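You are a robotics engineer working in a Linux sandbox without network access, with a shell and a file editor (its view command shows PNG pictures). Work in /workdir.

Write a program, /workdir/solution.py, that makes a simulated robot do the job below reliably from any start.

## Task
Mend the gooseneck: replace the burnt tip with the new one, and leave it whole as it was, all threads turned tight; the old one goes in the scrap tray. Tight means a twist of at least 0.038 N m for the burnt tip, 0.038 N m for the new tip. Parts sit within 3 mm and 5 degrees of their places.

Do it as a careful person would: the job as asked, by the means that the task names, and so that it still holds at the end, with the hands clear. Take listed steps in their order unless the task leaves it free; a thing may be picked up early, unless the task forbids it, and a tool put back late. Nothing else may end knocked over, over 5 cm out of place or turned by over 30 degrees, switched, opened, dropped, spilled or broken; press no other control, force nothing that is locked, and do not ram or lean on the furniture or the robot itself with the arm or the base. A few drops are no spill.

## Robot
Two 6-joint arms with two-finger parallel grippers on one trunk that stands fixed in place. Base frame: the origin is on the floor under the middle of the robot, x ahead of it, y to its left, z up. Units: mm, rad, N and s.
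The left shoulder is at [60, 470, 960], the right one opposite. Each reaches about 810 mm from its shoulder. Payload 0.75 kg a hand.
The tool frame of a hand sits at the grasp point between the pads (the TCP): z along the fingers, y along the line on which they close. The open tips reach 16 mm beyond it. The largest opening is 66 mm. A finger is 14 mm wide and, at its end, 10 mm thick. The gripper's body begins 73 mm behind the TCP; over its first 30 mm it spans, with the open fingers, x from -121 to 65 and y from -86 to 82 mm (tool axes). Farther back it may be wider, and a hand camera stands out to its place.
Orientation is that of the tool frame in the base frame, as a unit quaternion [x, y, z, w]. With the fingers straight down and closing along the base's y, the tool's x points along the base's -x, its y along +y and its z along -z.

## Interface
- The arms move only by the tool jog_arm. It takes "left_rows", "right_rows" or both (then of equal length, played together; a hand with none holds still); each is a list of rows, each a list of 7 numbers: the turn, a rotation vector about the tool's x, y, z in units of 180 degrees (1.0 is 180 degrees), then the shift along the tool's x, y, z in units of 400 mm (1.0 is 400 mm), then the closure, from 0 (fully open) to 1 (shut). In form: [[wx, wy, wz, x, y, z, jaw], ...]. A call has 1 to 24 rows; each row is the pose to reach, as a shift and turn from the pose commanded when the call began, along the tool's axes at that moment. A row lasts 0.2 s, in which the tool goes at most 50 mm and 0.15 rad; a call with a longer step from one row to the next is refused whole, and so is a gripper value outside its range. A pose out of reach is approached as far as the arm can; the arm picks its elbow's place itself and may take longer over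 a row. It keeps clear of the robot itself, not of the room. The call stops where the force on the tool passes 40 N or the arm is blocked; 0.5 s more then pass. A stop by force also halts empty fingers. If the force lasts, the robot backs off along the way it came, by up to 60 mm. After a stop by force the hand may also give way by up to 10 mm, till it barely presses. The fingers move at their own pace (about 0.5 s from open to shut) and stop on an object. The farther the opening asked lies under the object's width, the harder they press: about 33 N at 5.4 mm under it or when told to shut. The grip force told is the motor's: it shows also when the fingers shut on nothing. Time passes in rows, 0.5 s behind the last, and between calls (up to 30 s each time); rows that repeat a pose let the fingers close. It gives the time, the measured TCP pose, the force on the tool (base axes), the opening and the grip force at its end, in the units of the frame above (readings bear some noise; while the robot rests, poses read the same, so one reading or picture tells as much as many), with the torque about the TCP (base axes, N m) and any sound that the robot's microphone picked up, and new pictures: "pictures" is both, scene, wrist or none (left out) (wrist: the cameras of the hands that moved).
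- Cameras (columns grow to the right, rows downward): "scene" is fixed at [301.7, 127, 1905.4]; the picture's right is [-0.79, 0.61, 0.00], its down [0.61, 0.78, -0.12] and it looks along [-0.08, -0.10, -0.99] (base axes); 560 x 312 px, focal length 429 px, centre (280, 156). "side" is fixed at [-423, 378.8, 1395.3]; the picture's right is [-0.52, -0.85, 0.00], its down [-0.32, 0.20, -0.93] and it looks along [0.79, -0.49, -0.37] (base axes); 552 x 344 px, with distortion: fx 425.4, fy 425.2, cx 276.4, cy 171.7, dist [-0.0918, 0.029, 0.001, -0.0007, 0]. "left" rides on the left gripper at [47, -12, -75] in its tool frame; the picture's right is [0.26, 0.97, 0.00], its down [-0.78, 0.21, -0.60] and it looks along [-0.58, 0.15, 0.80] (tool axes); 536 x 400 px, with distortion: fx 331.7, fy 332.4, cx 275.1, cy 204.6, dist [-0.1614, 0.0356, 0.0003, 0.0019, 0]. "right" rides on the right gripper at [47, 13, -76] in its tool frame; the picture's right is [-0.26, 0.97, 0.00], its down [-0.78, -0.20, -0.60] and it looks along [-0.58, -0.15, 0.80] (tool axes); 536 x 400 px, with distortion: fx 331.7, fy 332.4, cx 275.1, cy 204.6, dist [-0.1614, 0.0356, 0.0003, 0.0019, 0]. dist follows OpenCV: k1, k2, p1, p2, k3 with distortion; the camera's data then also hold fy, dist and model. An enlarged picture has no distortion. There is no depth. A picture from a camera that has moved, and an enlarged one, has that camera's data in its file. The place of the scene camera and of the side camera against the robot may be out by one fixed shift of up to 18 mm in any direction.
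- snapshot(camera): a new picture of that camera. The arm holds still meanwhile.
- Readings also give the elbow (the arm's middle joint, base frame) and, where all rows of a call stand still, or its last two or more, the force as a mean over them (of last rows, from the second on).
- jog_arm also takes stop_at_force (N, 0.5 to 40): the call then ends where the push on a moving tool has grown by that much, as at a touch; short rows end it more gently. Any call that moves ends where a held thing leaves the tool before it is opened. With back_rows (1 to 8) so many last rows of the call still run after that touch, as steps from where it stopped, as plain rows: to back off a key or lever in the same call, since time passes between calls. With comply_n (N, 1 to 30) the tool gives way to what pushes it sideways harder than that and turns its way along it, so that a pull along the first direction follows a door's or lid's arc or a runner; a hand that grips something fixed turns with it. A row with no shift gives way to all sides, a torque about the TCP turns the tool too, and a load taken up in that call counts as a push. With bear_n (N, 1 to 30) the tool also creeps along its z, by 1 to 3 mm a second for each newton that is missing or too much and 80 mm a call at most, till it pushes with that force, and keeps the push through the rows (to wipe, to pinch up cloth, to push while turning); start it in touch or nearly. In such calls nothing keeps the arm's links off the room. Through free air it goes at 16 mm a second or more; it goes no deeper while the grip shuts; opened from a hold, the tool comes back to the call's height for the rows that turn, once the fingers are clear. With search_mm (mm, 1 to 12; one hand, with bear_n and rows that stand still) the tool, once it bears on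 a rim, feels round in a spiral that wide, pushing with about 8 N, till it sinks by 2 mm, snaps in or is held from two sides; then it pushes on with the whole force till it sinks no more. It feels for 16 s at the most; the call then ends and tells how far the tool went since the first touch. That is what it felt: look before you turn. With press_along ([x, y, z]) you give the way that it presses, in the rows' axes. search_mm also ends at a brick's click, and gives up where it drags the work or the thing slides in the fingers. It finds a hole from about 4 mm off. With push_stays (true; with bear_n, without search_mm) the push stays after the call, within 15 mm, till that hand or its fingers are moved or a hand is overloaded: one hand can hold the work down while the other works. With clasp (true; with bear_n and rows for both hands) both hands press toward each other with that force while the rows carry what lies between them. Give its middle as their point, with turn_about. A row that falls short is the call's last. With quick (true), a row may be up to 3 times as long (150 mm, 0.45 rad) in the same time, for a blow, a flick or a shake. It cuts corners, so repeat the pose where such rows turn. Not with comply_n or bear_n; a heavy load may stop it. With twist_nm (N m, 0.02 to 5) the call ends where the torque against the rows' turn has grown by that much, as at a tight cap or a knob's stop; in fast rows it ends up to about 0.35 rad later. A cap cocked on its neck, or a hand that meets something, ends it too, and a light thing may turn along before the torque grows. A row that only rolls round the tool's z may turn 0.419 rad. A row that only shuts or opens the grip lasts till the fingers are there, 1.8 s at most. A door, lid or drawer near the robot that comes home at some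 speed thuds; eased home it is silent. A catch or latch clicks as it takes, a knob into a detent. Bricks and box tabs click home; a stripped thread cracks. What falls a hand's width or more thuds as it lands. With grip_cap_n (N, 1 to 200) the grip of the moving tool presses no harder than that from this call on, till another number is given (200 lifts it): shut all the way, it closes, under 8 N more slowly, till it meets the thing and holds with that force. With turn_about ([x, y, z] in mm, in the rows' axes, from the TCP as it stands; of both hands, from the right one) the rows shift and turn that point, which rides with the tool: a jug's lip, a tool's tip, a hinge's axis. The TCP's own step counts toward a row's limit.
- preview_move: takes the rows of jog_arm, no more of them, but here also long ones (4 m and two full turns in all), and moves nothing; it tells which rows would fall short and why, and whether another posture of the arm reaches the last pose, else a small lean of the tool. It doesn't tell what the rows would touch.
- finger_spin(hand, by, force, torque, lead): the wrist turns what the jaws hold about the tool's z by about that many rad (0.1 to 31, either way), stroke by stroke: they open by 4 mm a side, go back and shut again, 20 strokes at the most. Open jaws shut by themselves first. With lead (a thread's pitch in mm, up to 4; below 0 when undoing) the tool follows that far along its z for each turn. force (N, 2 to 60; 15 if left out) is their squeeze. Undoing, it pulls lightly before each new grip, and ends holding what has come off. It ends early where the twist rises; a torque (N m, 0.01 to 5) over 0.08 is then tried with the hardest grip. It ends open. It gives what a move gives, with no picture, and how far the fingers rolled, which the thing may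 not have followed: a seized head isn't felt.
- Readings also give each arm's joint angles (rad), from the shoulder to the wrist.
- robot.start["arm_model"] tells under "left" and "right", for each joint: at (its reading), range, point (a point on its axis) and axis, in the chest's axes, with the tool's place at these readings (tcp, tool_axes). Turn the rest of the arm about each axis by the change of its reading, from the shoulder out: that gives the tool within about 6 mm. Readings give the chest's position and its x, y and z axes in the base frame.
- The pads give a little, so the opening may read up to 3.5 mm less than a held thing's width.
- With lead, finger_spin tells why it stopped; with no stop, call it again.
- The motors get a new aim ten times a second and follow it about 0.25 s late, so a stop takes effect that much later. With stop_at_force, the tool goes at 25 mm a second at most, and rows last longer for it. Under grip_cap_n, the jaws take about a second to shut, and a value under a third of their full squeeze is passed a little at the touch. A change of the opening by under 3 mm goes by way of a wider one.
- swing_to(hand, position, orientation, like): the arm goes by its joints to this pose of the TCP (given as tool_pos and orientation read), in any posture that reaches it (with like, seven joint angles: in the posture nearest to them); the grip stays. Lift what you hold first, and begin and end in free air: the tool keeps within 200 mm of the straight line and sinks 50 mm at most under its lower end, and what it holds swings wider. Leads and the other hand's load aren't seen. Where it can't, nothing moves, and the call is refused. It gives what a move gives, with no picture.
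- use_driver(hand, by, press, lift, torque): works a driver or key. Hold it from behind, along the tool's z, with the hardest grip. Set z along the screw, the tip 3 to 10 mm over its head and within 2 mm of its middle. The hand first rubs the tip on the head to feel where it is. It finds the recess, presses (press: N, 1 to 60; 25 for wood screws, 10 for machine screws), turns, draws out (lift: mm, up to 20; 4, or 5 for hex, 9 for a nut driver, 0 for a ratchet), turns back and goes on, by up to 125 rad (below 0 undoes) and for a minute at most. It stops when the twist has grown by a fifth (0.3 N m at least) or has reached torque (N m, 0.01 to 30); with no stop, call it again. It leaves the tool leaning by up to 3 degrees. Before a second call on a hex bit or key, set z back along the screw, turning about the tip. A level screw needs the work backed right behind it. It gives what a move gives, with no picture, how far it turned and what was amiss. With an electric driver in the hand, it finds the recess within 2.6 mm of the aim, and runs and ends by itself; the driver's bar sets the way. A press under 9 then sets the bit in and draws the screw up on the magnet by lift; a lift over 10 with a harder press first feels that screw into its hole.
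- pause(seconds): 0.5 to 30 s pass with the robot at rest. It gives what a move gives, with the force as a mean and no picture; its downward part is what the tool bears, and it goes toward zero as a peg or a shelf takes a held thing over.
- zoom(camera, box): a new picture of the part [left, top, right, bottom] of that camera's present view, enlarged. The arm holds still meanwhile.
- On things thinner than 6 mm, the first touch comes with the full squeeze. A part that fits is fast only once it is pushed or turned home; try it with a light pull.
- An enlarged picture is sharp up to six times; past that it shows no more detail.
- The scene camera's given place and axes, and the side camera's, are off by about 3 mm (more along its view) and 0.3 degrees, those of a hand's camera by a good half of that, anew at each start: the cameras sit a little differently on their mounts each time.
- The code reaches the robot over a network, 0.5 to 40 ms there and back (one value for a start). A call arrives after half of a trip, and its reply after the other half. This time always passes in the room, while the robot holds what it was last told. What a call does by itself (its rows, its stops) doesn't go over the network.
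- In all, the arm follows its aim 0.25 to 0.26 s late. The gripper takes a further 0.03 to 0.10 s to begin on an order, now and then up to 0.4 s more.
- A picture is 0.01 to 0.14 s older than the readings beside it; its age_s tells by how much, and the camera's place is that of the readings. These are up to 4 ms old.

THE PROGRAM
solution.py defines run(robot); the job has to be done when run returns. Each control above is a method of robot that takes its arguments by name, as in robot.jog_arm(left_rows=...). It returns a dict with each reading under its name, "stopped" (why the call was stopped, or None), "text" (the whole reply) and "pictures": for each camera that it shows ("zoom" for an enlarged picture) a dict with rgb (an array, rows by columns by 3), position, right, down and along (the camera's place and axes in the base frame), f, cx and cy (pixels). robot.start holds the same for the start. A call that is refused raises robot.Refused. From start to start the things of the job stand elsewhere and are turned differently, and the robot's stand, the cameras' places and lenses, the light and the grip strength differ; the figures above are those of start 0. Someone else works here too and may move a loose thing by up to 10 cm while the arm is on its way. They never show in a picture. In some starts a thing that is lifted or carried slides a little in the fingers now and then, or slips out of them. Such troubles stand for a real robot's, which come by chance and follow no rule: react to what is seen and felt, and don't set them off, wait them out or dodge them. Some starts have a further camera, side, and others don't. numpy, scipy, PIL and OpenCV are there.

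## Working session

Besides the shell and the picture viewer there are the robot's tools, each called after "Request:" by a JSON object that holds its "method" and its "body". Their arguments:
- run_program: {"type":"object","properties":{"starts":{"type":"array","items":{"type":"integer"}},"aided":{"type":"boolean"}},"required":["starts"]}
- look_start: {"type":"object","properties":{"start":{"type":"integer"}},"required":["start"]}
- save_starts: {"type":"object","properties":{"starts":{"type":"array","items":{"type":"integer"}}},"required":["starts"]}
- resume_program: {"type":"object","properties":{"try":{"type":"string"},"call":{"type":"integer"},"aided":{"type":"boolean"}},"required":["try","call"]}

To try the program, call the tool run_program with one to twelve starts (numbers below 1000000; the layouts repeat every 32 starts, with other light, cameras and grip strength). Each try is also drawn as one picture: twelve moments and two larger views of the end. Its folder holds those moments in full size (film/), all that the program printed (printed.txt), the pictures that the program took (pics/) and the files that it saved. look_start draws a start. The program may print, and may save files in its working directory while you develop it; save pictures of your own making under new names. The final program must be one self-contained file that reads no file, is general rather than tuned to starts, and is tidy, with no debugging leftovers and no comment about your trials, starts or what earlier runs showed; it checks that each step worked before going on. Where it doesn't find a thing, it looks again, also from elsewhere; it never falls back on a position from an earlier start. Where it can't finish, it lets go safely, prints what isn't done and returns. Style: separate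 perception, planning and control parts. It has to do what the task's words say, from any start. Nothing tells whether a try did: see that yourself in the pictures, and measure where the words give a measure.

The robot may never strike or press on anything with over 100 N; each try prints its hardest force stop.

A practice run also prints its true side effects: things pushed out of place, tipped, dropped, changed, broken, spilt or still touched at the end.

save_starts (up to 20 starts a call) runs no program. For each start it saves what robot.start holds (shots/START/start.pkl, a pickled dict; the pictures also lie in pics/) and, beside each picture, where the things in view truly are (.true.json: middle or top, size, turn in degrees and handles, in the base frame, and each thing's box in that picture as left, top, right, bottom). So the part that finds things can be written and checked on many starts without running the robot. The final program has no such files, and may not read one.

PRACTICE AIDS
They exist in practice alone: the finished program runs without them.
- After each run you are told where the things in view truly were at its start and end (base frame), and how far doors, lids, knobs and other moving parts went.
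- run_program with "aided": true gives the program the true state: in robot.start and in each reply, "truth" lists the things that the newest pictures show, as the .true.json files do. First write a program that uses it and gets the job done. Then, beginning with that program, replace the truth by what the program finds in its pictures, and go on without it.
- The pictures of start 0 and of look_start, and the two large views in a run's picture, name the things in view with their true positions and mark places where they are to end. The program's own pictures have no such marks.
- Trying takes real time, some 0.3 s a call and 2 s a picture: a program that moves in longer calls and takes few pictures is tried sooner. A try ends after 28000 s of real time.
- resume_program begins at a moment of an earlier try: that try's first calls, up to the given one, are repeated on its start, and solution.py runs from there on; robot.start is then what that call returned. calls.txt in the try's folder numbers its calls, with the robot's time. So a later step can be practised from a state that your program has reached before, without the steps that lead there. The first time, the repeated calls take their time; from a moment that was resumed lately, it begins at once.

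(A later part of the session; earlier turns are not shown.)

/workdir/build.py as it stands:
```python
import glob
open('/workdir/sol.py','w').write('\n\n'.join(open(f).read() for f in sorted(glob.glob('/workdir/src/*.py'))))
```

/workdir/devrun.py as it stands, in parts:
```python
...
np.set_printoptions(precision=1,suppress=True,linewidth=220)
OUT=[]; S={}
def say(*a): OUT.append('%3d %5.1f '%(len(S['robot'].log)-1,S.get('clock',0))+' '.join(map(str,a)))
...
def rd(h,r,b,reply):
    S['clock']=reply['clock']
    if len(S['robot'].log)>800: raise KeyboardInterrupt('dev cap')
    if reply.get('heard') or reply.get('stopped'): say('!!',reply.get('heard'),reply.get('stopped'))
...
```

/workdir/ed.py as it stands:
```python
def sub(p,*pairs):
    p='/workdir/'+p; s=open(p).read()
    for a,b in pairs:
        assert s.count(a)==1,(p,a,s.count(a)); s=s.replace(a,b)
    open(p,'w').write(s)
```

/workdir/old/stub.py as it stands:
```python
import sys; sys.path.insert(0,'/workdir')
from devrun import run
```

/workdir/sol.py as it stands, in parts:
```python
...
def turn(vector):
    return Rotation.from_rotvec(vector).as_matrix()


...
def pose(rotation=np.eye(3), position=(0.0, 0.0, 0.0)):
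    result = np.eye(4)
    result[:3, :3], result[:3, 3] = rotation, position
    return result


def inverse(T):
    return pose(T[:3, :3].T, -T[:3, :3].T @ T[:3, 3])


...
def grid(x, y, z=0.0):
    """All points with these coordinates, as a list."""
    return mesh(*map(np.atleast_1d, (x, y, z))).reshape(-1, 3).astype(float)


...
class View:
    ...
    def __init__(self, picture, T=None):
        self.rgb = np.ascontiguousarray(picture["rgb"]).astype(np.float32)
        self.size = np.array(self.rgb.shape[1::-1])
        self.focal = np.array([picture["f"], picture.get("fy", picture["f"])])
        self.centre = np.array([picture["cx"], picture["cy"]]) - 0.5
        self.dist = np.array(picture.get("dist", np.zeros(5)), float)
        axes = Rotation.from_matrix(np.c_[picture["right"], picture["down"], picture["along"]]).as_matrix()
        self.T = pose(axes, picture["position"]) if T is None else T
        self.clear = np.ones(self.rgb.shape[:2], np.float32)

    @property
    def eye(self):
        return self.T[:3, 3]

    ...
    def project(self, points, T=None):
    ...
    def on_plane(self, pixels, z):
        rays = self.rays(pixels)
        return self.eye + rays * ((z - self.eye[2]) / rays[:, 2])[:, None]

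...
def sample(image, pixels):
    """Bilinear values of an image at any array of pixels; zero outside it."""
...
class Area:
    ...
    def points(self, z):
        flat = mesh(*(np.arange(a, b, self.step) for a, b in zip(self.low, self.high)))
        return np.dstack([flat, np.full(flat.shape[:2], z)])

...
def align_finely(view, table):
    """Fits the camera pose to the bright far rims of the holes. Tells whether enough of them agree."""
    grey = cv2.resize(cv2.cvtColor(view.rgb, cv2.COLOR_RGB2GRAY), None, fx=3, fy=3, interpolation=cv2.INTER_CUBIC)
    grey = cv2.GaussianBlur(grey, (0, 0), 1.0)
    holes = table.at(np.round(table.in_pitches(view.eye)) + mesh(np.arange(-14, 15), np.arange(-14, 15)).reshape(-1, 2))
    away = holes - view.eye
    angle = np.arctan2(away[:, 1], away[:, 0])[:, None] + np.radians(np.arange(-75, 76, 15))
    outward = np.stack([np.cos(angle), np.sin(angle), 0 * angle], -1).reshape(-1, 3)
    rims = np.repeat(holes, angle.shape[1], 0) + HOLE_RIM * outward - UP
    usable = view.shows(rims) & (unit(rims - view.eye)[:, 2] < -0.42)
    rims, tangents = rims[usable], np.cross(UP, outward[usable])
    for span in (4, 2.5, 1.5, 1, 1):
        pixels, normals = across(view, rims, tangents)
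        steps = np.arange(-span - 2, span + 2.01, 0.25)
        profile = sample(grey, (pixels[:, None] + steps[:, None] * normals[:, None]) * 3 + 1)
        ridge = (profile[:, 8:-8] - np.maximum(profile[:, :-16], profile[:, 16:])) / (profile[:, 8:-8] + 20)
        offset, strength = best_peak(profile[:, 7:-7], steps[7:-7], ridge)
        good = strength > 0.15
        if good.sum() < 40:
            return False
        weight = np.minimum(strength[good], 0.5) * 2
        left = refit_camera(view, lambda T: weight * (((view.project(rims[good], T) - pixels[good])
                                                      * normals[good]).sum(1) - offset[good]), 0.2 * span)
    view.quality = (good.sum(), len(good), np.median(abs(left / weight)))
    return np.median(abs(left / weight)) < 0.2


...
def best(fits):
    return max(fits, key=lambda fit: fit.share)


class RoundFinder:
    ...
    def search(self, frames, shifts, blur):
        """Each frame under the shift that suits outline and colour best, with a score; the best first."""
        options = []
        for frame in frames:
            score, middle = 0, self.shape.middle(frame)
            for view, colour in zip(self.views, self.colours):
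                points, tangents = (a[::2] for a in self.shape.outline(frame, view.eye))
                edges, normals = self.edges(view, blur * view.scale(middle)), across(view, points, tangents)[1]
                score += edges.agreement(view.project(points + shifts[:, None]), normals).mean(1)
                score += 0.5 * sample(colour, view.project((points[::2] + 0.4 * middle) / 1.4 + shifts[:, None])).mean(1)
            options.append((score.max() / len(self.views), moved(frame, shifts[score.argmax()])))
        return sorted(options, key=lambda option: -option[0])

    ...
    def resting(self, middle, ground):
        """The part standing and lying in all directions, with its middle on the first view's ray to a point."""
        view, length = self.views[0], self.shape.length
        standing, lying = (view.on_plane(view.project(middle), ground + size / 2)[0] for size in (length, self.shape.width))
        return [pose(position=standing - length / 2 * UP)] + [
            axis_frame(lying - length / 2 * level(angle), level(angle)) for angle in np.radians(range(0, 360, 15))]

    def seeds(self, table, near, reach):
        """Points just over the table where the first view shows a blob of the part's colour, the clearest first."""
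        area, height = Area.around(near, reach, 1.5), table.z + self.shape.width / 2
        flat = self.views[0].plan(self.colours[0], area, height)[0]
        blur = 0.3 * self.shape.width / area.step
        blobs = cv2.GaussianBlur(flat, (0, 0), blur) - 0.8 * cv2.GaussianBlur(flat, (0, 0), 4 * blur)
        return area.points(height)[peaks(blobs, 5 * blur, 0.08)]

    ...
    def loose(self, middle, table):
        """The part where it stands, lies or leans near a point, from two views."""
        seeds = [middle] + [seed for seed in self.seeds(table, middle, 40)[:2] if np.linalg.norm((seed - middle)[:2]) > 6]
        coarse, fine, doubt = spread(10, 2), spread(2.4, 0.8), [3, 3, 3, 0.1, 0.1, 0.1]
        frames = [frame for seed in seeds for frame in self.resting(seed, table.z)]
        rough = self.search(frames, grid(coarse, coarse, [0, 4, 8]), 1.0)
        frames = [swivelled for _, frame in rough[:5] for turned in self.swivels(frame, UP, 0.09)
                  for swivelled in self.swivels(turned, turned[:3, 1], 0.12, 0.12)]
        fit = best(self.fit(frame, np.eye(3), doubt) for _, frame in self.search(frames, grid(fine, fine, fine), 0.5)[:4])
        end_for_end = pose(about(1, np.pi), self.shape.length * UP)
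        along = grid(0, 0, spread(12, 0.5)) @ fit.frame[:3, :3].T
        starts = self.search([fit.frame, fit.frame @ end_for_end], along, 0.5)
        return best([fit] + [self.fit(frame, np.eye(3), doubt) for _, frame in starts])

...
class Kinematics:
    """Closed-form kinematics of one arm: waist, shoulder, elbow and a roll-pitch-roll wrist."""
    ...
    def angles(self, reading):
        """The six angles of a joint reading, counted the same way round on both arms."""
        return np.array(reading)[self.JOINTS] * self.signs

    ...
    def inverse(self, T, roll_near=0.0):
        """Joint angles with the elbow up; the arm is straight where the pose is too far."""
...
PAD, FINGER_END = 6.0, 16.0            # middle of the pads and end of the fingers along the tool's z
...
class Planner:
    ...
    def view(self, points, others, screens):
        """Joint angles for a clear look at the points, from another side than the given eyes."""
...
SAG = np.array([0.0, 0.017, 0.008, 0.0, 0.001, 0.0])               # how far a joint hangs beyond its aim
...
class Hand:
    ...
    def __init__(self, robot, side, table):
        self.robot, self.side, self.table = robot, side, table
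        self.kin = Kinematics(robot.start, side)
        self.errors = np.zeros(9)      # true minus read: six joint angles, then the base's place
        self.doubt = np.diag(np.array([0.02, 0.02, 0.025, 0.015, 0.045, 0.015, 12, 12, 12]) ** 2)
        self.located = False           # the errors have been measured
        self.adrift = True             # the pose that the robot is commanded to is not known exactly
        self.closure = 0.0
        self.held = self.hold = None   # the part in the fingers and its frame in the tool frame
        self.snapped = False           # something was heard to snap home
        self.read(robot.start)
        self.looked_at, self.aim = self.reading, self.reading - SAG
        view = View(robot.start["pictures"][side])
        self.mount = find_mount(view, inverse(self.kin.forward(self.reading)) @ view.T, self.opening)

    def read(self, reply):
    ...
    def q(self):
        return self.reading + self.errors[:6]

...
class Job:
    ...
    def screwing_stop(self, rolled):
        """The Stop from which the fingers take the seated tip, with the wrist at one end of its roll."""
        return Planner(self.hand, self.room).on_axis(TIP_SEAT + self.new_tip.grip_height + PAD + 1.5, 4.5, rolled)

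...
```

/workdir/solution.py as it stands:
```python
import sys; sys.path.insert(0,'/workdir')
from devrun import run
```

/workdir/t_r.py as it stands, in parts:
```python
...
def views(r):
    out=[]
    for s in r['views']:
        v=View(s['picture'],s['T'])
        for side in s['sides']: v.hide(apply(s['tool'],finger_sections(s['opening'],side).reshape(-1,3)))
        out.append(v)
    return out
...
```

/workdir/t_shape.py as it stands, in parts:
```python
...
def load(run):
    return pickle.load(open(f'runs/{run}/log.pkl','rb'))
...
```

```bash
cd /workdir && cat dev.py | head -30; cat > t_aim.py <<'E'
import pickle,sys,numpy as np
from sol import *
def aims_of(run):
    log=pickle.load(open(f'runs/{run}/log.pkl','rb')); start=log[0][2]; out=[]
    kin={s:Kinematics(start,s) for s in ('left','right')}; T={}; q={}
    for k,(n,kw,rep) in enumerate(log):
        if n=='swing_to':
            s=kw['hand']; T[s]=pose(Rotation.from_quat(kw['orientation']).as_matrix(),kw['position']); q[s]=kin[s].angles(kw['like'])
            out.append((k,s,np.array([q[s]]),kin[s].angles(rep[s+'_joint angles']),rep))
        if n=='jog_arm':
            s='left' if 'left_rows' in kw else 'right'
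            if s not in T: continue
            rows=np.array(kw[s+'_rows']); Ts=[T[s]@pose(turn(r[:3]*np.pi),r[3:6]*400) for r in rows]; qs=[]
            for X in Ts: q[s]=kin[s].inverse(X,q[s][5]); qs.append(q[s])
            T[s]=Ts[-1]; out.append((k,s,np.array(qs),kin[s].angles(rep[s+'_joint angles']),rep))
            if rep.get('stopped'): del T[s]
    return out
if __name__=='__main__':
    np.set_printoptions(precision=1,suppress=True,linewidth=200)
    lo,hi=int(sys.argv[2]),int(sys.argv[3]); prev=None
    for k,s,qs,r,rep in aims_of(sys.argv[1]):
        if lo<=k<=hi:
            lead=qs[-2] if len(qs)>1 else qs[-1]
            print(k,len(qs),'moved',(r-prev)[:3]*1e3,'read-lead-SAG',(r-lead-SAG)[[0,1,2,4]]*1e3,'read-rest-SAG',(r-qs[-1]-SAG)[[0,1,2,4]]*1e3,'F',np.array(rep[s+'_wrist_force']))
        prev=r
E
python3 t_aim.py 027_start224 222 292
```

```text
import pickle,numpy as np
np.set_printoptions(precision=1,suppress=True,linewidth=220)
class Logged:
    def __init__(s,robot):
        s._r=robot; s.start=robot.start; s.Refused=robot.Refused; s.log=[('start',{},robot.start)]
    def __getattr__(s,name):
        def f(**kw):
            r=getattr(s._r,name)(**kw); s.log.append((name,kw,r)); return r
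        return f
    def save(s): pickle.dump(s.log,open('log.pkl','wb'))
224 7 moved [ 0. 46. 61.] read-lead-SAG [  0.6 -13.   -7.6   0.7] read-rest-SAG [ 0.6  1.  -0.6 -0.8] F [ 1.1 -2.   0.6]
227 5 moved [ 0.  9. 18.] read-lead-SAG [  0.6 -14.6   1.9  -2. ] read-rest-SAG [ 0.6 -0.6  8.9 -3.5] F [-0.3  0.  -0.8]
228 4 moved [0. 0. 0.] read-lead-SAG [  0.6  -0.6  15.9 -10. ] read-rest-SAG [ 0.6 -0.6  8.9 -8.5] F [ 0.1 -2.  -1. ]
229 4 moved [ 0.  0. -9.] read-lead-SAG [ 0.6 -0.6 12.5 -6.6] read-rest-SAG [ 0.6 -0.6 -0.1  0.5] F [-0.3 -0.7 -0.4]
230 4 moved [0. 0. 0.] read-lead-SAG [ 0.6 -0.6 -0.1 -1.5] read-rest-SAG [ 0.6 -0.6 -0.1 -1.5] F [ 0.4 -0.1 -0.3]
231 4 moved [0. 0. 0.] read-lead-SAG [ 0.6 -0.6 -0.1 -6.3] read-rest-SAG [ 0.6 -0.6 -0.1  0.5] F [-2.1  1.9 -0.5]
232 1 moved [ 0.  0. -2.] read-lead-SAG [ 0.6 -0.6 -2.1  0.5] read-rest-SAG [ 0.6 -0.6 -2.1  0.5] F [-1.1  1.9 -0.1]
233 9 moved [ -1. -53. -68.] read-lead-SAG [-0.2 17.7  8.4 -3.8] read-rest-SAG [-0.2  3.7  1.4 -2.3] F [-0.5  1.8 -1.3]
234 15 moved [  75.  112. -542.] read-lead-SAG [  5.9  -9.3 -15.2  11.5] read-rest-SAG [  1.1 -17.   21.9  -8.9] F [-4.9  8.8 -4. ]
235 15 moved [  45.  227. -404.] read-lead-SAG [ -1.7  13.3 -10.8   0.5] read-rest-SAG [  0.5  27.3 -17.8   2. ] F [  8.9 -12.    4. ]
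239 6 moved [ 0. 40. 16.] read-lead-SAG [ 0.2 -2.5 -3.8 -4.9] read-rest-SAG [ 0.2 11.5  3.2 -3.4] F [ 6.3 -9.7  3.5]
243 4 moved [  0. -16.  35.] read-lead-SAG [ 0.3 18.9  5.1 -4.4] read-rest-SAG [ 0.3  4.9 12.1 -5.9] F [ -7.9   8.9 -11.2]
244 5 moved [  0. -17.  28.] read-lead-SAG [  0.3   5.4  47.1 -26.4] read-rest-SAG [  0.3 -12.1  40.1 -24.9] F [  7.2 -11.    3.4]
245 4 moved [  2.  10. -28.] read-lead-SAG [  2.3 -16.1  24.7 -11. ] read-rest-SAG [ 2.3 -2.1 12.1 -3.9] F [-4.5  8.3 -3.8]
246 4 moved [ -2.   5. -14.] read-lead-SAG [  2.5 -12.5  16.3 -10.6] read-rest-SAG [ 0.3  2.9 -1.9 -0.9] F [ 2.1 -2.5  1. ]
247 4 moved [ 0. -3. -3.] read-lead-SAG [ 0.3 11.8 -6.3 -6.2] read-rest-SAG [ 0.3 -0.1 -4.9  4.1] F [-5.7  9.2 -3.5]
248 5 moved [  0. -28.  78.] read-lead-SAG [  0.2   0.4  14.3 -15.8] read-rest-SAG [ 0.3  3.3  1.6 -6.1] F [  8.2 -12.    7.9]
249 15 moved [ 0.  4. -3.] read-lead-SAG [ 0.3  7.3 -1.4 -4.1] read-rest-SAG [ 0.3  7.3 -1.4 -4.1] F [ 4.8 -7.5  1.7]
250 2 moved [-2.  1. -4.] read-lead-SAG [ -2.  -15.3  12.4  -5.6] read-rest-SAG [ -2.  -17.8  22.  -12.7] F [-6.6 11.3 -4.7]
251 2 moved [  0.  11. -17.] read-lead-SAG [-3.2 -6.5  3.8  1.1] read-rest-SAG [ -4.2 -10.3  18.3  -9.5] F [-8.4 12.1 -5.6]
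252 3 moved [  0.   8. -18.] read-lead-SAG [-3.5  8.2  5.4  1.6] read-rest-SAG [-4.2  8.  14.1 -4.6] F [ -4.3   7.  -11.1]
253 4 moved [ 2. -3.  7.] read-lead-SAG [ 2. -3.  7. -7.] read-rest-SAG [ 2. -3.  7. -7.] F [ 4.8 -8.2  9.3]
254 1 moved [0. 0. 2.] read-lead-SAG [  2.  -3.   9. -10.] read-rest-SAG [  2.  -3.   9. -10.] F [ 4.1 -5.8  2.5]
255 15 moved [-2.  0. 10.] read-lead-SAG [  0.  -3.  19. -15.] read-rest-SAG [  0.  -3.  19. -15.] F [-0.7  0.4 -1.9]
260 4 moved [ 2.  0. 16.] read-lead-SAG [-2.  15.5  5.7 -8.7] read-rest-SAG [  0.2   1.5  12.7 -10.2] F [ 3.4 -6.5  1. ]
261 4 moved [ 0. -9.  9.] read-lead-SAG [  0.2   7.5  28.7 -15.7] read-rest-SAG [  0.2  -7.5  21.7 -14.2] F [ 5.7 -8.9  3. ]
262 4 moved [  0.   0. -12.] read-lead-SAG [  0.2 -21.5  22.3 -10.3] read-rest-SAG [ 0.2 -7.5  9.7 -3.2] F [-6.5  9.9 -3.8]
263 4 moved [ 0. 11. -4.] read-lead-SAG [  0.2 -15.8  23.9 -14.5] read-rest-SAG [ 0.2  3.5  5.7 -5.2] F [ 5.5 -8.3  3.7]
264 1 moved [0. 0. 7.] read-lead-SAG [ 0.2  3.5 12.7 -9.2] read-rest-SAG [ 0.2  3.5 12.7 -9.2] F [ 7.3 -9.7  3. ]
266 1 moved [ 0. -2.  2.] read-lead-SAG [ 0.2  1.5 14.7 -9.2] read-rest-SAG [ 0.2  1.5 14.7 -9.2] F [-2.   3.  -2.3]
267 6 moved [   0.   30. -121.] read-lead-SAG [  0.  -27.4  35.8 -12.9] read-rest-SAG [  0.  -13.4  28.8 -11.4] F [-5.3  7.9 -3.8]
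268 1 moved [ 0.  1. 11.] read-lead-SAG [  0.  -12.4  39.8 -24.4] read-rest-SAG [  0.  -12.4  39.8 -24.4] F [ 5.  -9.6  2.9]
269 20 moved [-160. -267.  215.] read-lead-SAG [  4.8   4.   13.1 -11.1] read-rest-SAG [  2.6 -10.   20.1  -9.6] F [-3.8  6.9 -4.3]
274 17 moved [ 279. -125.  205.] read-lead-SAG [-2.7 12.5  1.6 -5.5] read-rest-SAG [-0.5 -1.5  8.6 -7. ] F [ 1.2 -2.2  0.6]
278 1 moved [0. 0. 0.] read-lead-SAG [-0.5 -1.5  8.6 -5. ] read-rest-SAG [-0.5 -1.5  8.6 -5. ] F [-3.1  4.8 -3.4]
279 17 moved [ -63.  181. -219.] read-lead-SAG [-0.4 -1.6 -2.3 -1.6] read-rest-SAG [  3.3 -12.2  10.9  -3. ] F [-6.1  8.6 -5. ]
280 17 moved [ -52.  142. -175.] read-lead-SAG [  4.2 -17.8  19.4  -7.4] read-rest-SAG [ 2.  -3.8 12.4 -5.9] F [-4.6  6.4 -4.1]
284 7 moved [-2. 43. 58.] read-lead-SAG [  2.9 -15.9  20.3 -14.5] read-rest-SAG [  0.7  -1.9  27.3 -16. ] F [ 3.3 -3.8 -0.7]
287 4 moved [ -2. -10.  31.] read-lead-SAG [ 1.4 12.9 11.2 -9.1] read-rest-SAG [ -0.8  -1.1  18.2 -10.6] F [-2.   4.1 -3.1]
288 4 moved [  0.   1. -16.] read-lead-SAG [ -0.8 -14.1   9.2  -9.1] read-rest-SAG [-0.8 -0.1  2.2 -7.6] F [ 3.6 -7.   2.5]
289 4 moved [0. 0. 4.] read-lead-SAG [ -0.8  -0.1  14.7 -12.4] read-rest-SAG [-0.8 -0.1  6.2 -5.6] F [ 6.3 -8.4  3.5]
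290 4 moved [0. 0. 0.] read-lead-SAG [ -0.8  -0.1  19.  -16.4] read-rest-SAG [-0.8 -0.1  6.2 -5.6] F [ 4.1 -6.7  2.7]
291 4 moved [ 0.  0. -4.] read-lead-SAG [ -0.8  -0.1  19.4 -16.3] read-rest-SAG [-0.8 -0.1  2.2 -1.6] F [ 2.4 -5.6  1.4]
292 1 moved [2. 0. 0.] read-lead-SAG [ 1.2 -0.1  2.2 -0.6] read-rest-SAG [ 1.2 -0.1  2.2 -0.6] F [-5.4  8.8 -2.6]
```

```bash
cd /workdir && rm -f drops.flag && python3 - <<'E'
from ed import sub
sub('src/c_table.py',("    view.quality = (good.sum(), len(good), np.median(abs(left / weight)))\n",""))
sub('src/b_view.py',("        self.clear = np.ones(self.rgb.shape[:2], np.float32)\n","        self.clear = np.ones(self.rgb.shape[:2], np.float32)\n        self.aligned = False           # the pose has been checked against the table\n"))
sub('src/m_hand.py',("        self.snapped = False           # something was heard to snap home\n","        self.snapped = False           # something was heard to snap home\n        self.last_view = None\n"))
sub('src/p_job.py',("self.new_tip.grip_height + PAD + 1.5, 4.5, rolled)","self.new_tip.grip_height + PAD + 2.8, 4.5, rolled)"))
E
python3 build.py; awk 'length>120{print FILENAME": "FNR": "length}' src/*.py; python3 -m pyflakes sol.py 2>&1 | head -3; python3 - <<'E'
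import ast,re,collections
s=open('/workdir/sol.py').read(); t=ast.parse(s)
names=collections.Counter(re.findall(r'[A-Za-z_]\w*',re.sub(r'""".*?"""|#.*','',s,flags=0)))
defs=set()
for n in ast.walk(t):
    if isinstance(n,(ast.FunctionDef,ast.ClassDef)): defs.add(n.name)
    if isinstance(n,ast.Name) and isinstance(n.ctx,ast.Store): defs.add(n.id)
    if isinstance(n,ast.Attribute) and isinstance(n.ctx,ast.Store): defs.add(n.attr)
    if isinstance(n,ast.alias): defs.add(n.asname or n.name)
print([d for d in defs if names[d]<2])
for f in ast.walk(t):
    if isinstance(f,ast.FunctionDef):
        loads={n.id for n in ast.walk(f) if isinstance(n,ast.Name) and isinstance(n.ctx,ast.Load)}
        st={n.id for n in ast.walk(f) if isinstance(n,ast.Name) and isinstance(n.ctx,ast.Store)}|{a.arg for a in f.args.args}
        u=st-loads-{'_','self','cls'}
        if u: print(f.name,u)
E
```

```text
src/e_things.py: 180: 121
src/e_things.py: 229: 124
src/e_things.py: 250: 122
src/e_things.py: 256: 122
python3.13: No module named pyflakes
[]
anywhere {'hold'}
use {'hand'}
```

```bash
cd /workdir && python3 - <<'E'
from ed import sub
sub('src/e_things.py',
('''                score += 0.5 * sample(colour, view.project((points[::2] + 0.4 * middle) / 1.4 + shifts[:, None])).mean(1)
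''','''                inner = (points[::2] + 0.4 * middle) / 1.4
                score += 0.5 * sample(colour, view.project(inner + shifts[:, None])).mean(1)
'''),
('''        view, length = self.views[0], self.shape.length
        standing, lying = (view.on_plane(view.project(middle), ground + size / 2)[0] for size in (length, self.shape.width))
''','''        view, length, width = self.views[0], self.shape.length, self.shape.width
        standing, lying = (view.on_plane(view.project(middle), ground + size / 2)[0] for size in (length, width))
'''),
('''        seeds = [middle] + [seed for seed in self.seeds(table, middle, 40)[:2] if np.linalg.norm((seed - middle)[:2]) > 6]
''','''        seeds = [seed for seed in self.seeds(table, middle, 40)[:2] if np.linalg.norm((seed - middle)[:2]) > 6]
'''),
('''        frames = [frame for seed in seeds for frame in self.resting(seed, table.z)]
''','''        frames = [frame for seed in [middle, *seeds] for frame in self.resting(seed, table.z)]
'''),
('''        fit = best(self.fit(frame, np.eye(3), doubt) for _, frame in self.search(frames, grid(fine, fine, fine), 0.5)[:4])
''','''        starts = self.search(frames, grid(fine, fine, fine), 0.5)
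        fit = best(self.fit(frame, np.eye(3), doubt) for _, frame in starts[:4])
'''))
E
python3 build.py; awk 'length>120{print FILENAME": "FNR": "length}' src/*.py; cp sol.py solution.py; cp sol.py old/sol030.py; python3 -c "import solution"; grep -n "open(\|truth\|pickle\|print(" solution.py
```

```text
2190:                print(f"Mishap in {name}: {mishap}.")
2192:                print(f"Giving up {name}: {trouble}.")
2219:        print(f"Not done: {', '.join(undone)}." if undone else "The gooseneck is mended.")
```

Request:
{"method": "run_program", "body": {"starts": [256,257,258,259,260,261,262,263,264,265,266,267]}}

```text
start 256: the program ran to its end; ended at 458 s after 326 calls; force stops 0; side effects: none; picture: runs/030_start256/film.png
truly, at the start (base frame, mm): new tip middle [254.0, 51.0, 868.0], turned -151.0 degrees; push-on nozzle middle [350.0, 0.0, 975.0], turned -90.0 degrees; burnt tip middle [350.0, 0.0, 986.0], turned -90.0 degrees; scrap top [374.0, 188.0, 854.0], turned -68.0 degrees; scrap tray middle [374.0, 188.0, 862.0], turned -68.0 degrees; wire brush middle [560.0, 50.0, 870.0], turned -85.0 degrees; steel test strip middle [575.0, 300.0, 853.0], turned -95.0 degrees
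truly, at the end (base frame, mm): new tip middle [350.0, 0.0, 986.0], turned 27.0 degrees; push-on nozzle middle [350.0, 0.0, 975.0], turned -90.0 degrees; burnt tip middle [361.0, 167.0, 859.0], turned -146.0 degrees; scrap top [374.0, 188.0, 854.0], turned -68.0 degrees; steel test strip middle [580.0, 460.0, 853.0], turned -87.0 degrees; scrap tray middle [374.0, 188.0, 862.0], turned -68.0 degrees; steel test strip middle [575.0, 300.0, 853.0], turned -95.0 degrees
truly, parts that move: torch trigger slides from 0 (shut) to 3 (open) mm: -0 at the start, -0 to -0 on the way, -0 at the end
The gooseneck is mended.

start 257: the program ran to its end; ended at 382 s after 279 calls; force stops 0; side effects: none; picture: runs/030_start257/film.png
truly, at the start (base frame, mm): new tip middle [415.0, -130.0, 868.0], turned -104.0 degrees; push-on nozzle middle [350.0, -200.0, 975.0], turned -90.0 degrees; burnt tip middle [350.0, -200.0, 986.0], turned -90.0 degrees; scrap top [326.0, 44.0, 854.0], turned -73.0 degrees; wire brush middle [560.0, -150.0, 870.0], turned -85.0 degrees; scrap tray middle [326.0, 44.0, 862.0], turned -73.0 degrees
truly, at the end (base frame, mm): new tip middle [350.0, -200.0, 986.0], turned 58.0 degrees; push-on nozzle middle [350.0, -200.0, 975.0], turned -90.0 degrees; burnt tip middle [325.0, 36.0, 859.0], turned -33.0 degrees; scrap top [326.0, 44.0, 854.0], turned -73.0 degrees
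truly, parts that move: torch trigger slides from 0 (shut) to 3 (open) mm: -0 at the start, -0 to -0 on the way, -0 at the end
The gooseneck is mended.

start 258: the program ran to its end; ended at 418 s after 303 calls; force stops 0; side effects: none; picture: runs/030_start258/film.png
truly, at the start (base frame, mm): new tip middle [263.0, -142.0, 868.0], turned 78.0 degrees; push-on nozzle middle [350.0, -50.0, 975.0], turned -90.0 degrees; scrap top [427.0, 115.0, 854.0], turned -100.0 degrees; scrap tray middle [427.0, 115.0, 862.0], turned -100.0 degrees; wire brush middle [560.0, 0.0, 870.0], turned -85.0 degrees; steel test strip middle [580.0, 410.0, 853.0], turned -87.0 degrees
truly, at the end (base frame, mm): new tip middle [350.0, -50.0, 986.0], turned -136.0 degrees; push-on nozzle middle [350.0, -50.0, 975.0], turned -90.0 degrees; burnt tip middle [433.0, 106.0, 859.0], turned 15.0 degrees; scrap top [427.0, 115.0, 854.0], turned -100.0 degrees; steel test strip middle [580.0, 410.0, 853.0], turned -87.0 degrees
truly, parts that move: torch trigger slides from 0 (shut) to 3 (open) mm: -0 at the start, -0 to -0 on the way, -0 at the end
The gooseneck is mended.

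start 259: the program ran to its end; ended at 397 s after 282 calls; force stops 0; side effects: none; picture: runs/030_start259/film.png
truly, at the start (base frame, mm): new tip middle [297.0, -89.0, 868.0], turned -22.0 degrees; push-on nozzle middle [400.0, -100.0, 975.0], turned -90.0 degrees; scrap top [438.0, 112.0, 854.0], turned -114.0 degrees; scrap tray middle [438.0, 112.0, 862.0], turned -114.0 degrees
truly, at the end (base frame, mm): new tip middle [400.0, -100.0, 986.0], turned 141.0 degrees; push-on nozzle middle [400.0, -100.0, 975.0], turned -90.0 degrees; burnt tip middle [433.0, 110.0, 859.0], turned -69.0 degrees; scrap top [438.0, 113.0, 854.0], turned -114.0 degrees
truly, parts that move: torch trigger slides from 0 (shut) to 3 (open) mm: -0 at the start, -0 to -0 on the way, -0 at the end
The gooseneck is mended.

start 260: the program ran to its end; ended at 420 s after 310 calls; force stops 0; side effects: none; picture: runs/030_start260/film.png
truly, at the start (base frame, mm): new tip middle [463.0, 30.0, 868.0], turned 169.0 degrees; push-on nozzle middle [350.0, -100.0, 975.0], turned -90.0 degrees; burnt tip middle [350.0, -100.0, 986.0], turned -90.0 degrees; scrap top [393.0, 112.0, 854.0], turned -85.0 degrees; scrap tray middle [393.0, 112.0, 862.0], turned -85.0 degrees; wire brush middle [560.0, -50.0, 870.0], turned -85.0 degrees
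truly, at the end (base frame, mm): new tip middle [350.0, -100.0, 986.0], turned -3.0 degrees; push-on nozzle middle [350.0, -100.0, 975.0], turned -90.0 degrees; burnt tip middle [381.0, 118.0, 859.0], turned 117.0 degrees; scrap top [393.0, 112.0, 854.0], turned -85.0 degrees; steel test strip middle [580.0, 360.0, 853.0], turned -87.0 degrees
truly, parts that move: torch trigger slides from 0 (shut) to 3 (open) mm: -0 at the start, -0 to -0 on the way, -0 at the end
The gooseneck is mended.

start 261: the program ran to its end; ended at 391 s after 279 calls; force stops 0; side effects: none; picture: runs/030_start261/film.png
truly, at the start (base frame, mm): new tip middle [439.0, -168.0, 868.0], turned -96.0 degrees; push-on nozzle middle [350.0, -100.0, 975.0], turned -90.0 degrees; burnt tip middle [350.0, -100.0, 986.0], turned -90.0 degrees; scrap top [416.0, 105.0, 854.0], turned -99.0 degrees; wire brush middle [560.0, -50.0, 870.0], turned -85.0 degrees; steel test strip middle [580.0, 360.0, 853.0], turned -87.0 degrees; scrap tray middle [416.0, 105.0, 862.0], turned -99.0 degrees
truly, at the end (base frame, mm): new tip middle [350.0, -100.0, 986.0], turned 72.0 degrees; push-on nozzle middle [349.0, -100.0, 975.0], turned -90.0 degrees; burnt tip middle [403.0, 110.0, 859.0], turned -82.0 degrees; scrap top [416.0, 105.0, 854.0], turned -99.0 degrees; steel test strip middle [580.0, 360.0, 853.0], turned -87.0 degrees
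truly, parts that move: torch trigger slides from 0 (shut) to 3 (open) mm: -0 at the start, -0 to -0 on the way, -0 at the end
The gooseneck is mended.

start 262: the program ran to its end; ended at 423 s after 305 calls; force stops 0; side effects: none; picture: runs/030_start262/film.png
truly, at the start (base frame, mm): new tip middle [260.0, -92.0, 855.0], turned 92.0 degrees; push-on nozzle middle [350.0, -150.0, 975.0], turned -90.0 degrees; burnt tip middle [350.0, -150.0, 986.0], turned -90.0 degrees; scrap top [452.0, -187.0, 854.0], turned -140.0 degrees; scrap tray middle [452.0, -187.0, 862.0], turned -140.0 degrees; wire brush middle [560.0, -100.0, 870.0], turned -85.0 degrees; steel test strip middle [580.0, 310.0, 853.0], turned -87.0 degrees
truly, at the end (base frame, mm): new tip middle [350.0, -150.0, 986.0], turned -8.0 degrees; push-on nozzle middle [350.0, -150.0, 975.0], turned -90.0 degrees; burnt tip middle [441.0, -189.0, 859.0], turned -54.0 degrees; scrap top [452.0, -187.0, 854.0], turned -140.0 degrees; scrap tray middle [452.0, -187.0, 862.0], turned -140.0 degrees; steel test strip middle [580.0, 310.0, 853.0], turned -87.0 degrees
truly, parts that move: torch trigger slides from 0 (shut) to 3 (open) mm: -0 at the start, -0 to -0 on the way, -0 at the end
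The gooseneck is mended.

start 263: the program ran to its end; ended at 3222 s after 1794 calls; force stops 0; side effects: none; picture: runs/030_start263/film.png
truly, at the start (base frame, mm): new tip middle [453.0, -152.0, 868.0], turned 175.0 degrees; push-on nozzle middle [350.0, -200.0, 975.0], turned -90.0 degrees; burnt tip middle [350.0, -200.0, 986.0], turned -90.0 degrees; scrap top [419.0, -74.0, 854.0], turned -76.0 degrees; scrap tray middle [419.0, -74.0, 862.0], turned -76.0 degrees; wire brush middle [560.0, -150.0, 870.0], turned -85.0 degrees
truly, at the end (base frame, mm): new tip middle [350.0, -200.0, 986.0], turned -16.0 degrees; push-on nozzle middle [350.0, -200.0, 975.0], turned -88.0 degrees; burnt tip middle [417.0, -83.0, 859.0], turned -28.0 degrees; scrap top [419.0, -74.0, 854.0], turned -76.0 degrees
truly, parts that move: torch trigger slides from 0 (shut) to 3 (open) mm: -0 at the start, -0 to -0 on the way, -0 at the end
Mishap in scrapping the burnt tip: the burnt tip is not seen in the tray.
Giving up scrapping the burnt tip: the burnt tip is nowhere to be seen.
Giving up scrapping the burnt tip: the burnt tip is nowhere to be seen.
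Not done: scrapping the burnt tip.

start 264: the program ran to its end; ended at 460 s after 312 calls; force stops 0; side effects: none; picture: runs/030_start264/film.png
truly, at the start (base frame, mm): new tip middle [347.0, -25.0, 868.0], turned -117.0 degrees; push-on nozzle middle [400.0, 50.0, 975.0], turned -90.0 degrees; scrap top [511.0, 195.0, 854.0], turned -78.0 degrees; scrap tray middle [511.0, 195.0, 862.0], turned -78.0 degrees; wire brush middle [610.0, 100.0, 870.0], turned -85.0 degrees
truly, at the end (base frame, mm): new tip middle [400.0, 50.0, 986.0], turned 67.0 degrees; push-on nozzle middle [400.0, 50.0, 975.0], turned -90.0 degrees; burnt tip middle [495.0, 197.0, 859.0], turned -115.0 degrees; scrap top [511.0, 195.0, 854.0], turned -78.0 degrees
truly, parts that move: torch trigger slides from 0 (shut) to 3 (open) mm: -0 at the start, -0 to -0 on the way, -0 at the end
The gooseneck is mended.

start 265: the program ran to its end; ended at 402 s after 293 calls; force stops 0; side effects: none; picture: runs/030_start265/film.png
truly, at the start (base frame, mm): new tip middle [413.0, 59.0, 868.0], turned 98.0 degrees; push-on nozzle middle [350.0, 100.0, 975.0], turned -90.0 degrees; scrap top [449.0, 176.0, 854.0], turned -177.0 degrees; scrap tray middle [449.0, 176.0, 862.0], turned -177.0 degrees; wire brush middle [560.0, 150.0, 870.0], turned -85.0 degrees
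truly, at the end (base frame, mm): new tip middle [350.0, 100.0, 986.0], turned -171.0 degrees; push-on nozzle middle [350.0, 101.0, 975.0], turned -91.0 degrees; burnt tip middle [442.0, 180.0, 859.0], turned -128.0 degrees; scrap top [449.0, 176.0, 854.0], turned -177.0 degrees; steel test strip middle [575.0, 400.0, 853.0], turned -95.0 degrees; steel test strip middle [580.0, 560.0, 853.0], turned -87.0 degrees; scrap tray middle [449.0, 176.0, 862.0], turned -177.0 degrees
truly, parts that move: torch trigger slides from 0 (shut) to 3 (open) mm: -0 at the start, -0 to -0 on the way, -0 at the end
The gooseneck is mended.

start 266: the program ran to its end; ended at 409 s after 303 calls; force stops 0; side effects: none; picture: runs/030_start266/film.png
truly, at the start (base frame, mm): new tip middle [370.0, -218.0, 876.0], turned 111.0 degrees; push-on nozzle middle [400.0, -250.0, 975.0], turned -90.0 degrees; burnt tip middle [400.0, -250.0, 986.0], turned -90.0 degrees; scrap top [464.0, -40.0, 854.0], turned -94.0 degrees; scrap tray middle [464.0, -40.0, 862.0], turned -94.0 degrees; wire brush middle [610.0, -200.0, 870.0], turned -85.0 degrees
truly, at the end (base frame, mm): new tip middle [400.0, -250.0, 986.0], turned -64.0 degrees; push-on nozzle middle [400.0, -250.0, 975.0], turned -96.0 degrees; burnt tip middle [457.0, -48.0, 859.0], turned -45.0 degrees; scrap top [464.0, -40.0, 854.0], turned -94.0 degrees
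truly, parts that move: torch trigger slides from 0 (shut) to 3 (open) mm: -0 at the start, -0 to -0 on the way, -0 at the end
The gooseneck is mended.

start 267: the program ran to its end; ended at 497 s after 347 calls; force stops 0; side effects: none; picture: runs/030_start267/film.png
truly, at the start (base frame, mm): new tip middle [402.0, -12.0, 855.0], turned -91.0 degrees; push-on nozzle middle [350.0, -100.0, 975.0], turned -90.0 degrees; burnt tip middle [350.0, -100.0, 986.0], turned -90.0 degrees; scrap top [290.0, 116.0, 854.0], turned -95.0 degrees; scrap tray middle [290.0, 116.0, 862.0], turned -95.0 degrees; wire brush middle [560.0, -50.0, 870.0], turned -85.0 degrees; steel test strip middle [575.0, 200.0, 853.0], turned -95.0 degrees
truly, at the end (base frame, mm): new tip middle [350.0, -100.0, 986.0], turned 175.0 degrees; push-on nozzle middle [350.0, -100.0, 975.0], turned -90.0 degrees; burnt tip middle [286.0, 109.0, 859.0], turned -31.0 degrees; scrap top [290.0, 116.0, 854.0], turned -95.0 degrees; steel test strip middle [580.0, 360.0, 853.0], turned -87.0 degrees
truly, parts that move: torch trigger slides from 0 (shut) to 3 (open) mm: -0 at the start, -0 to -0 on the way, -0 at the end
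The gooseneck is mended.
```

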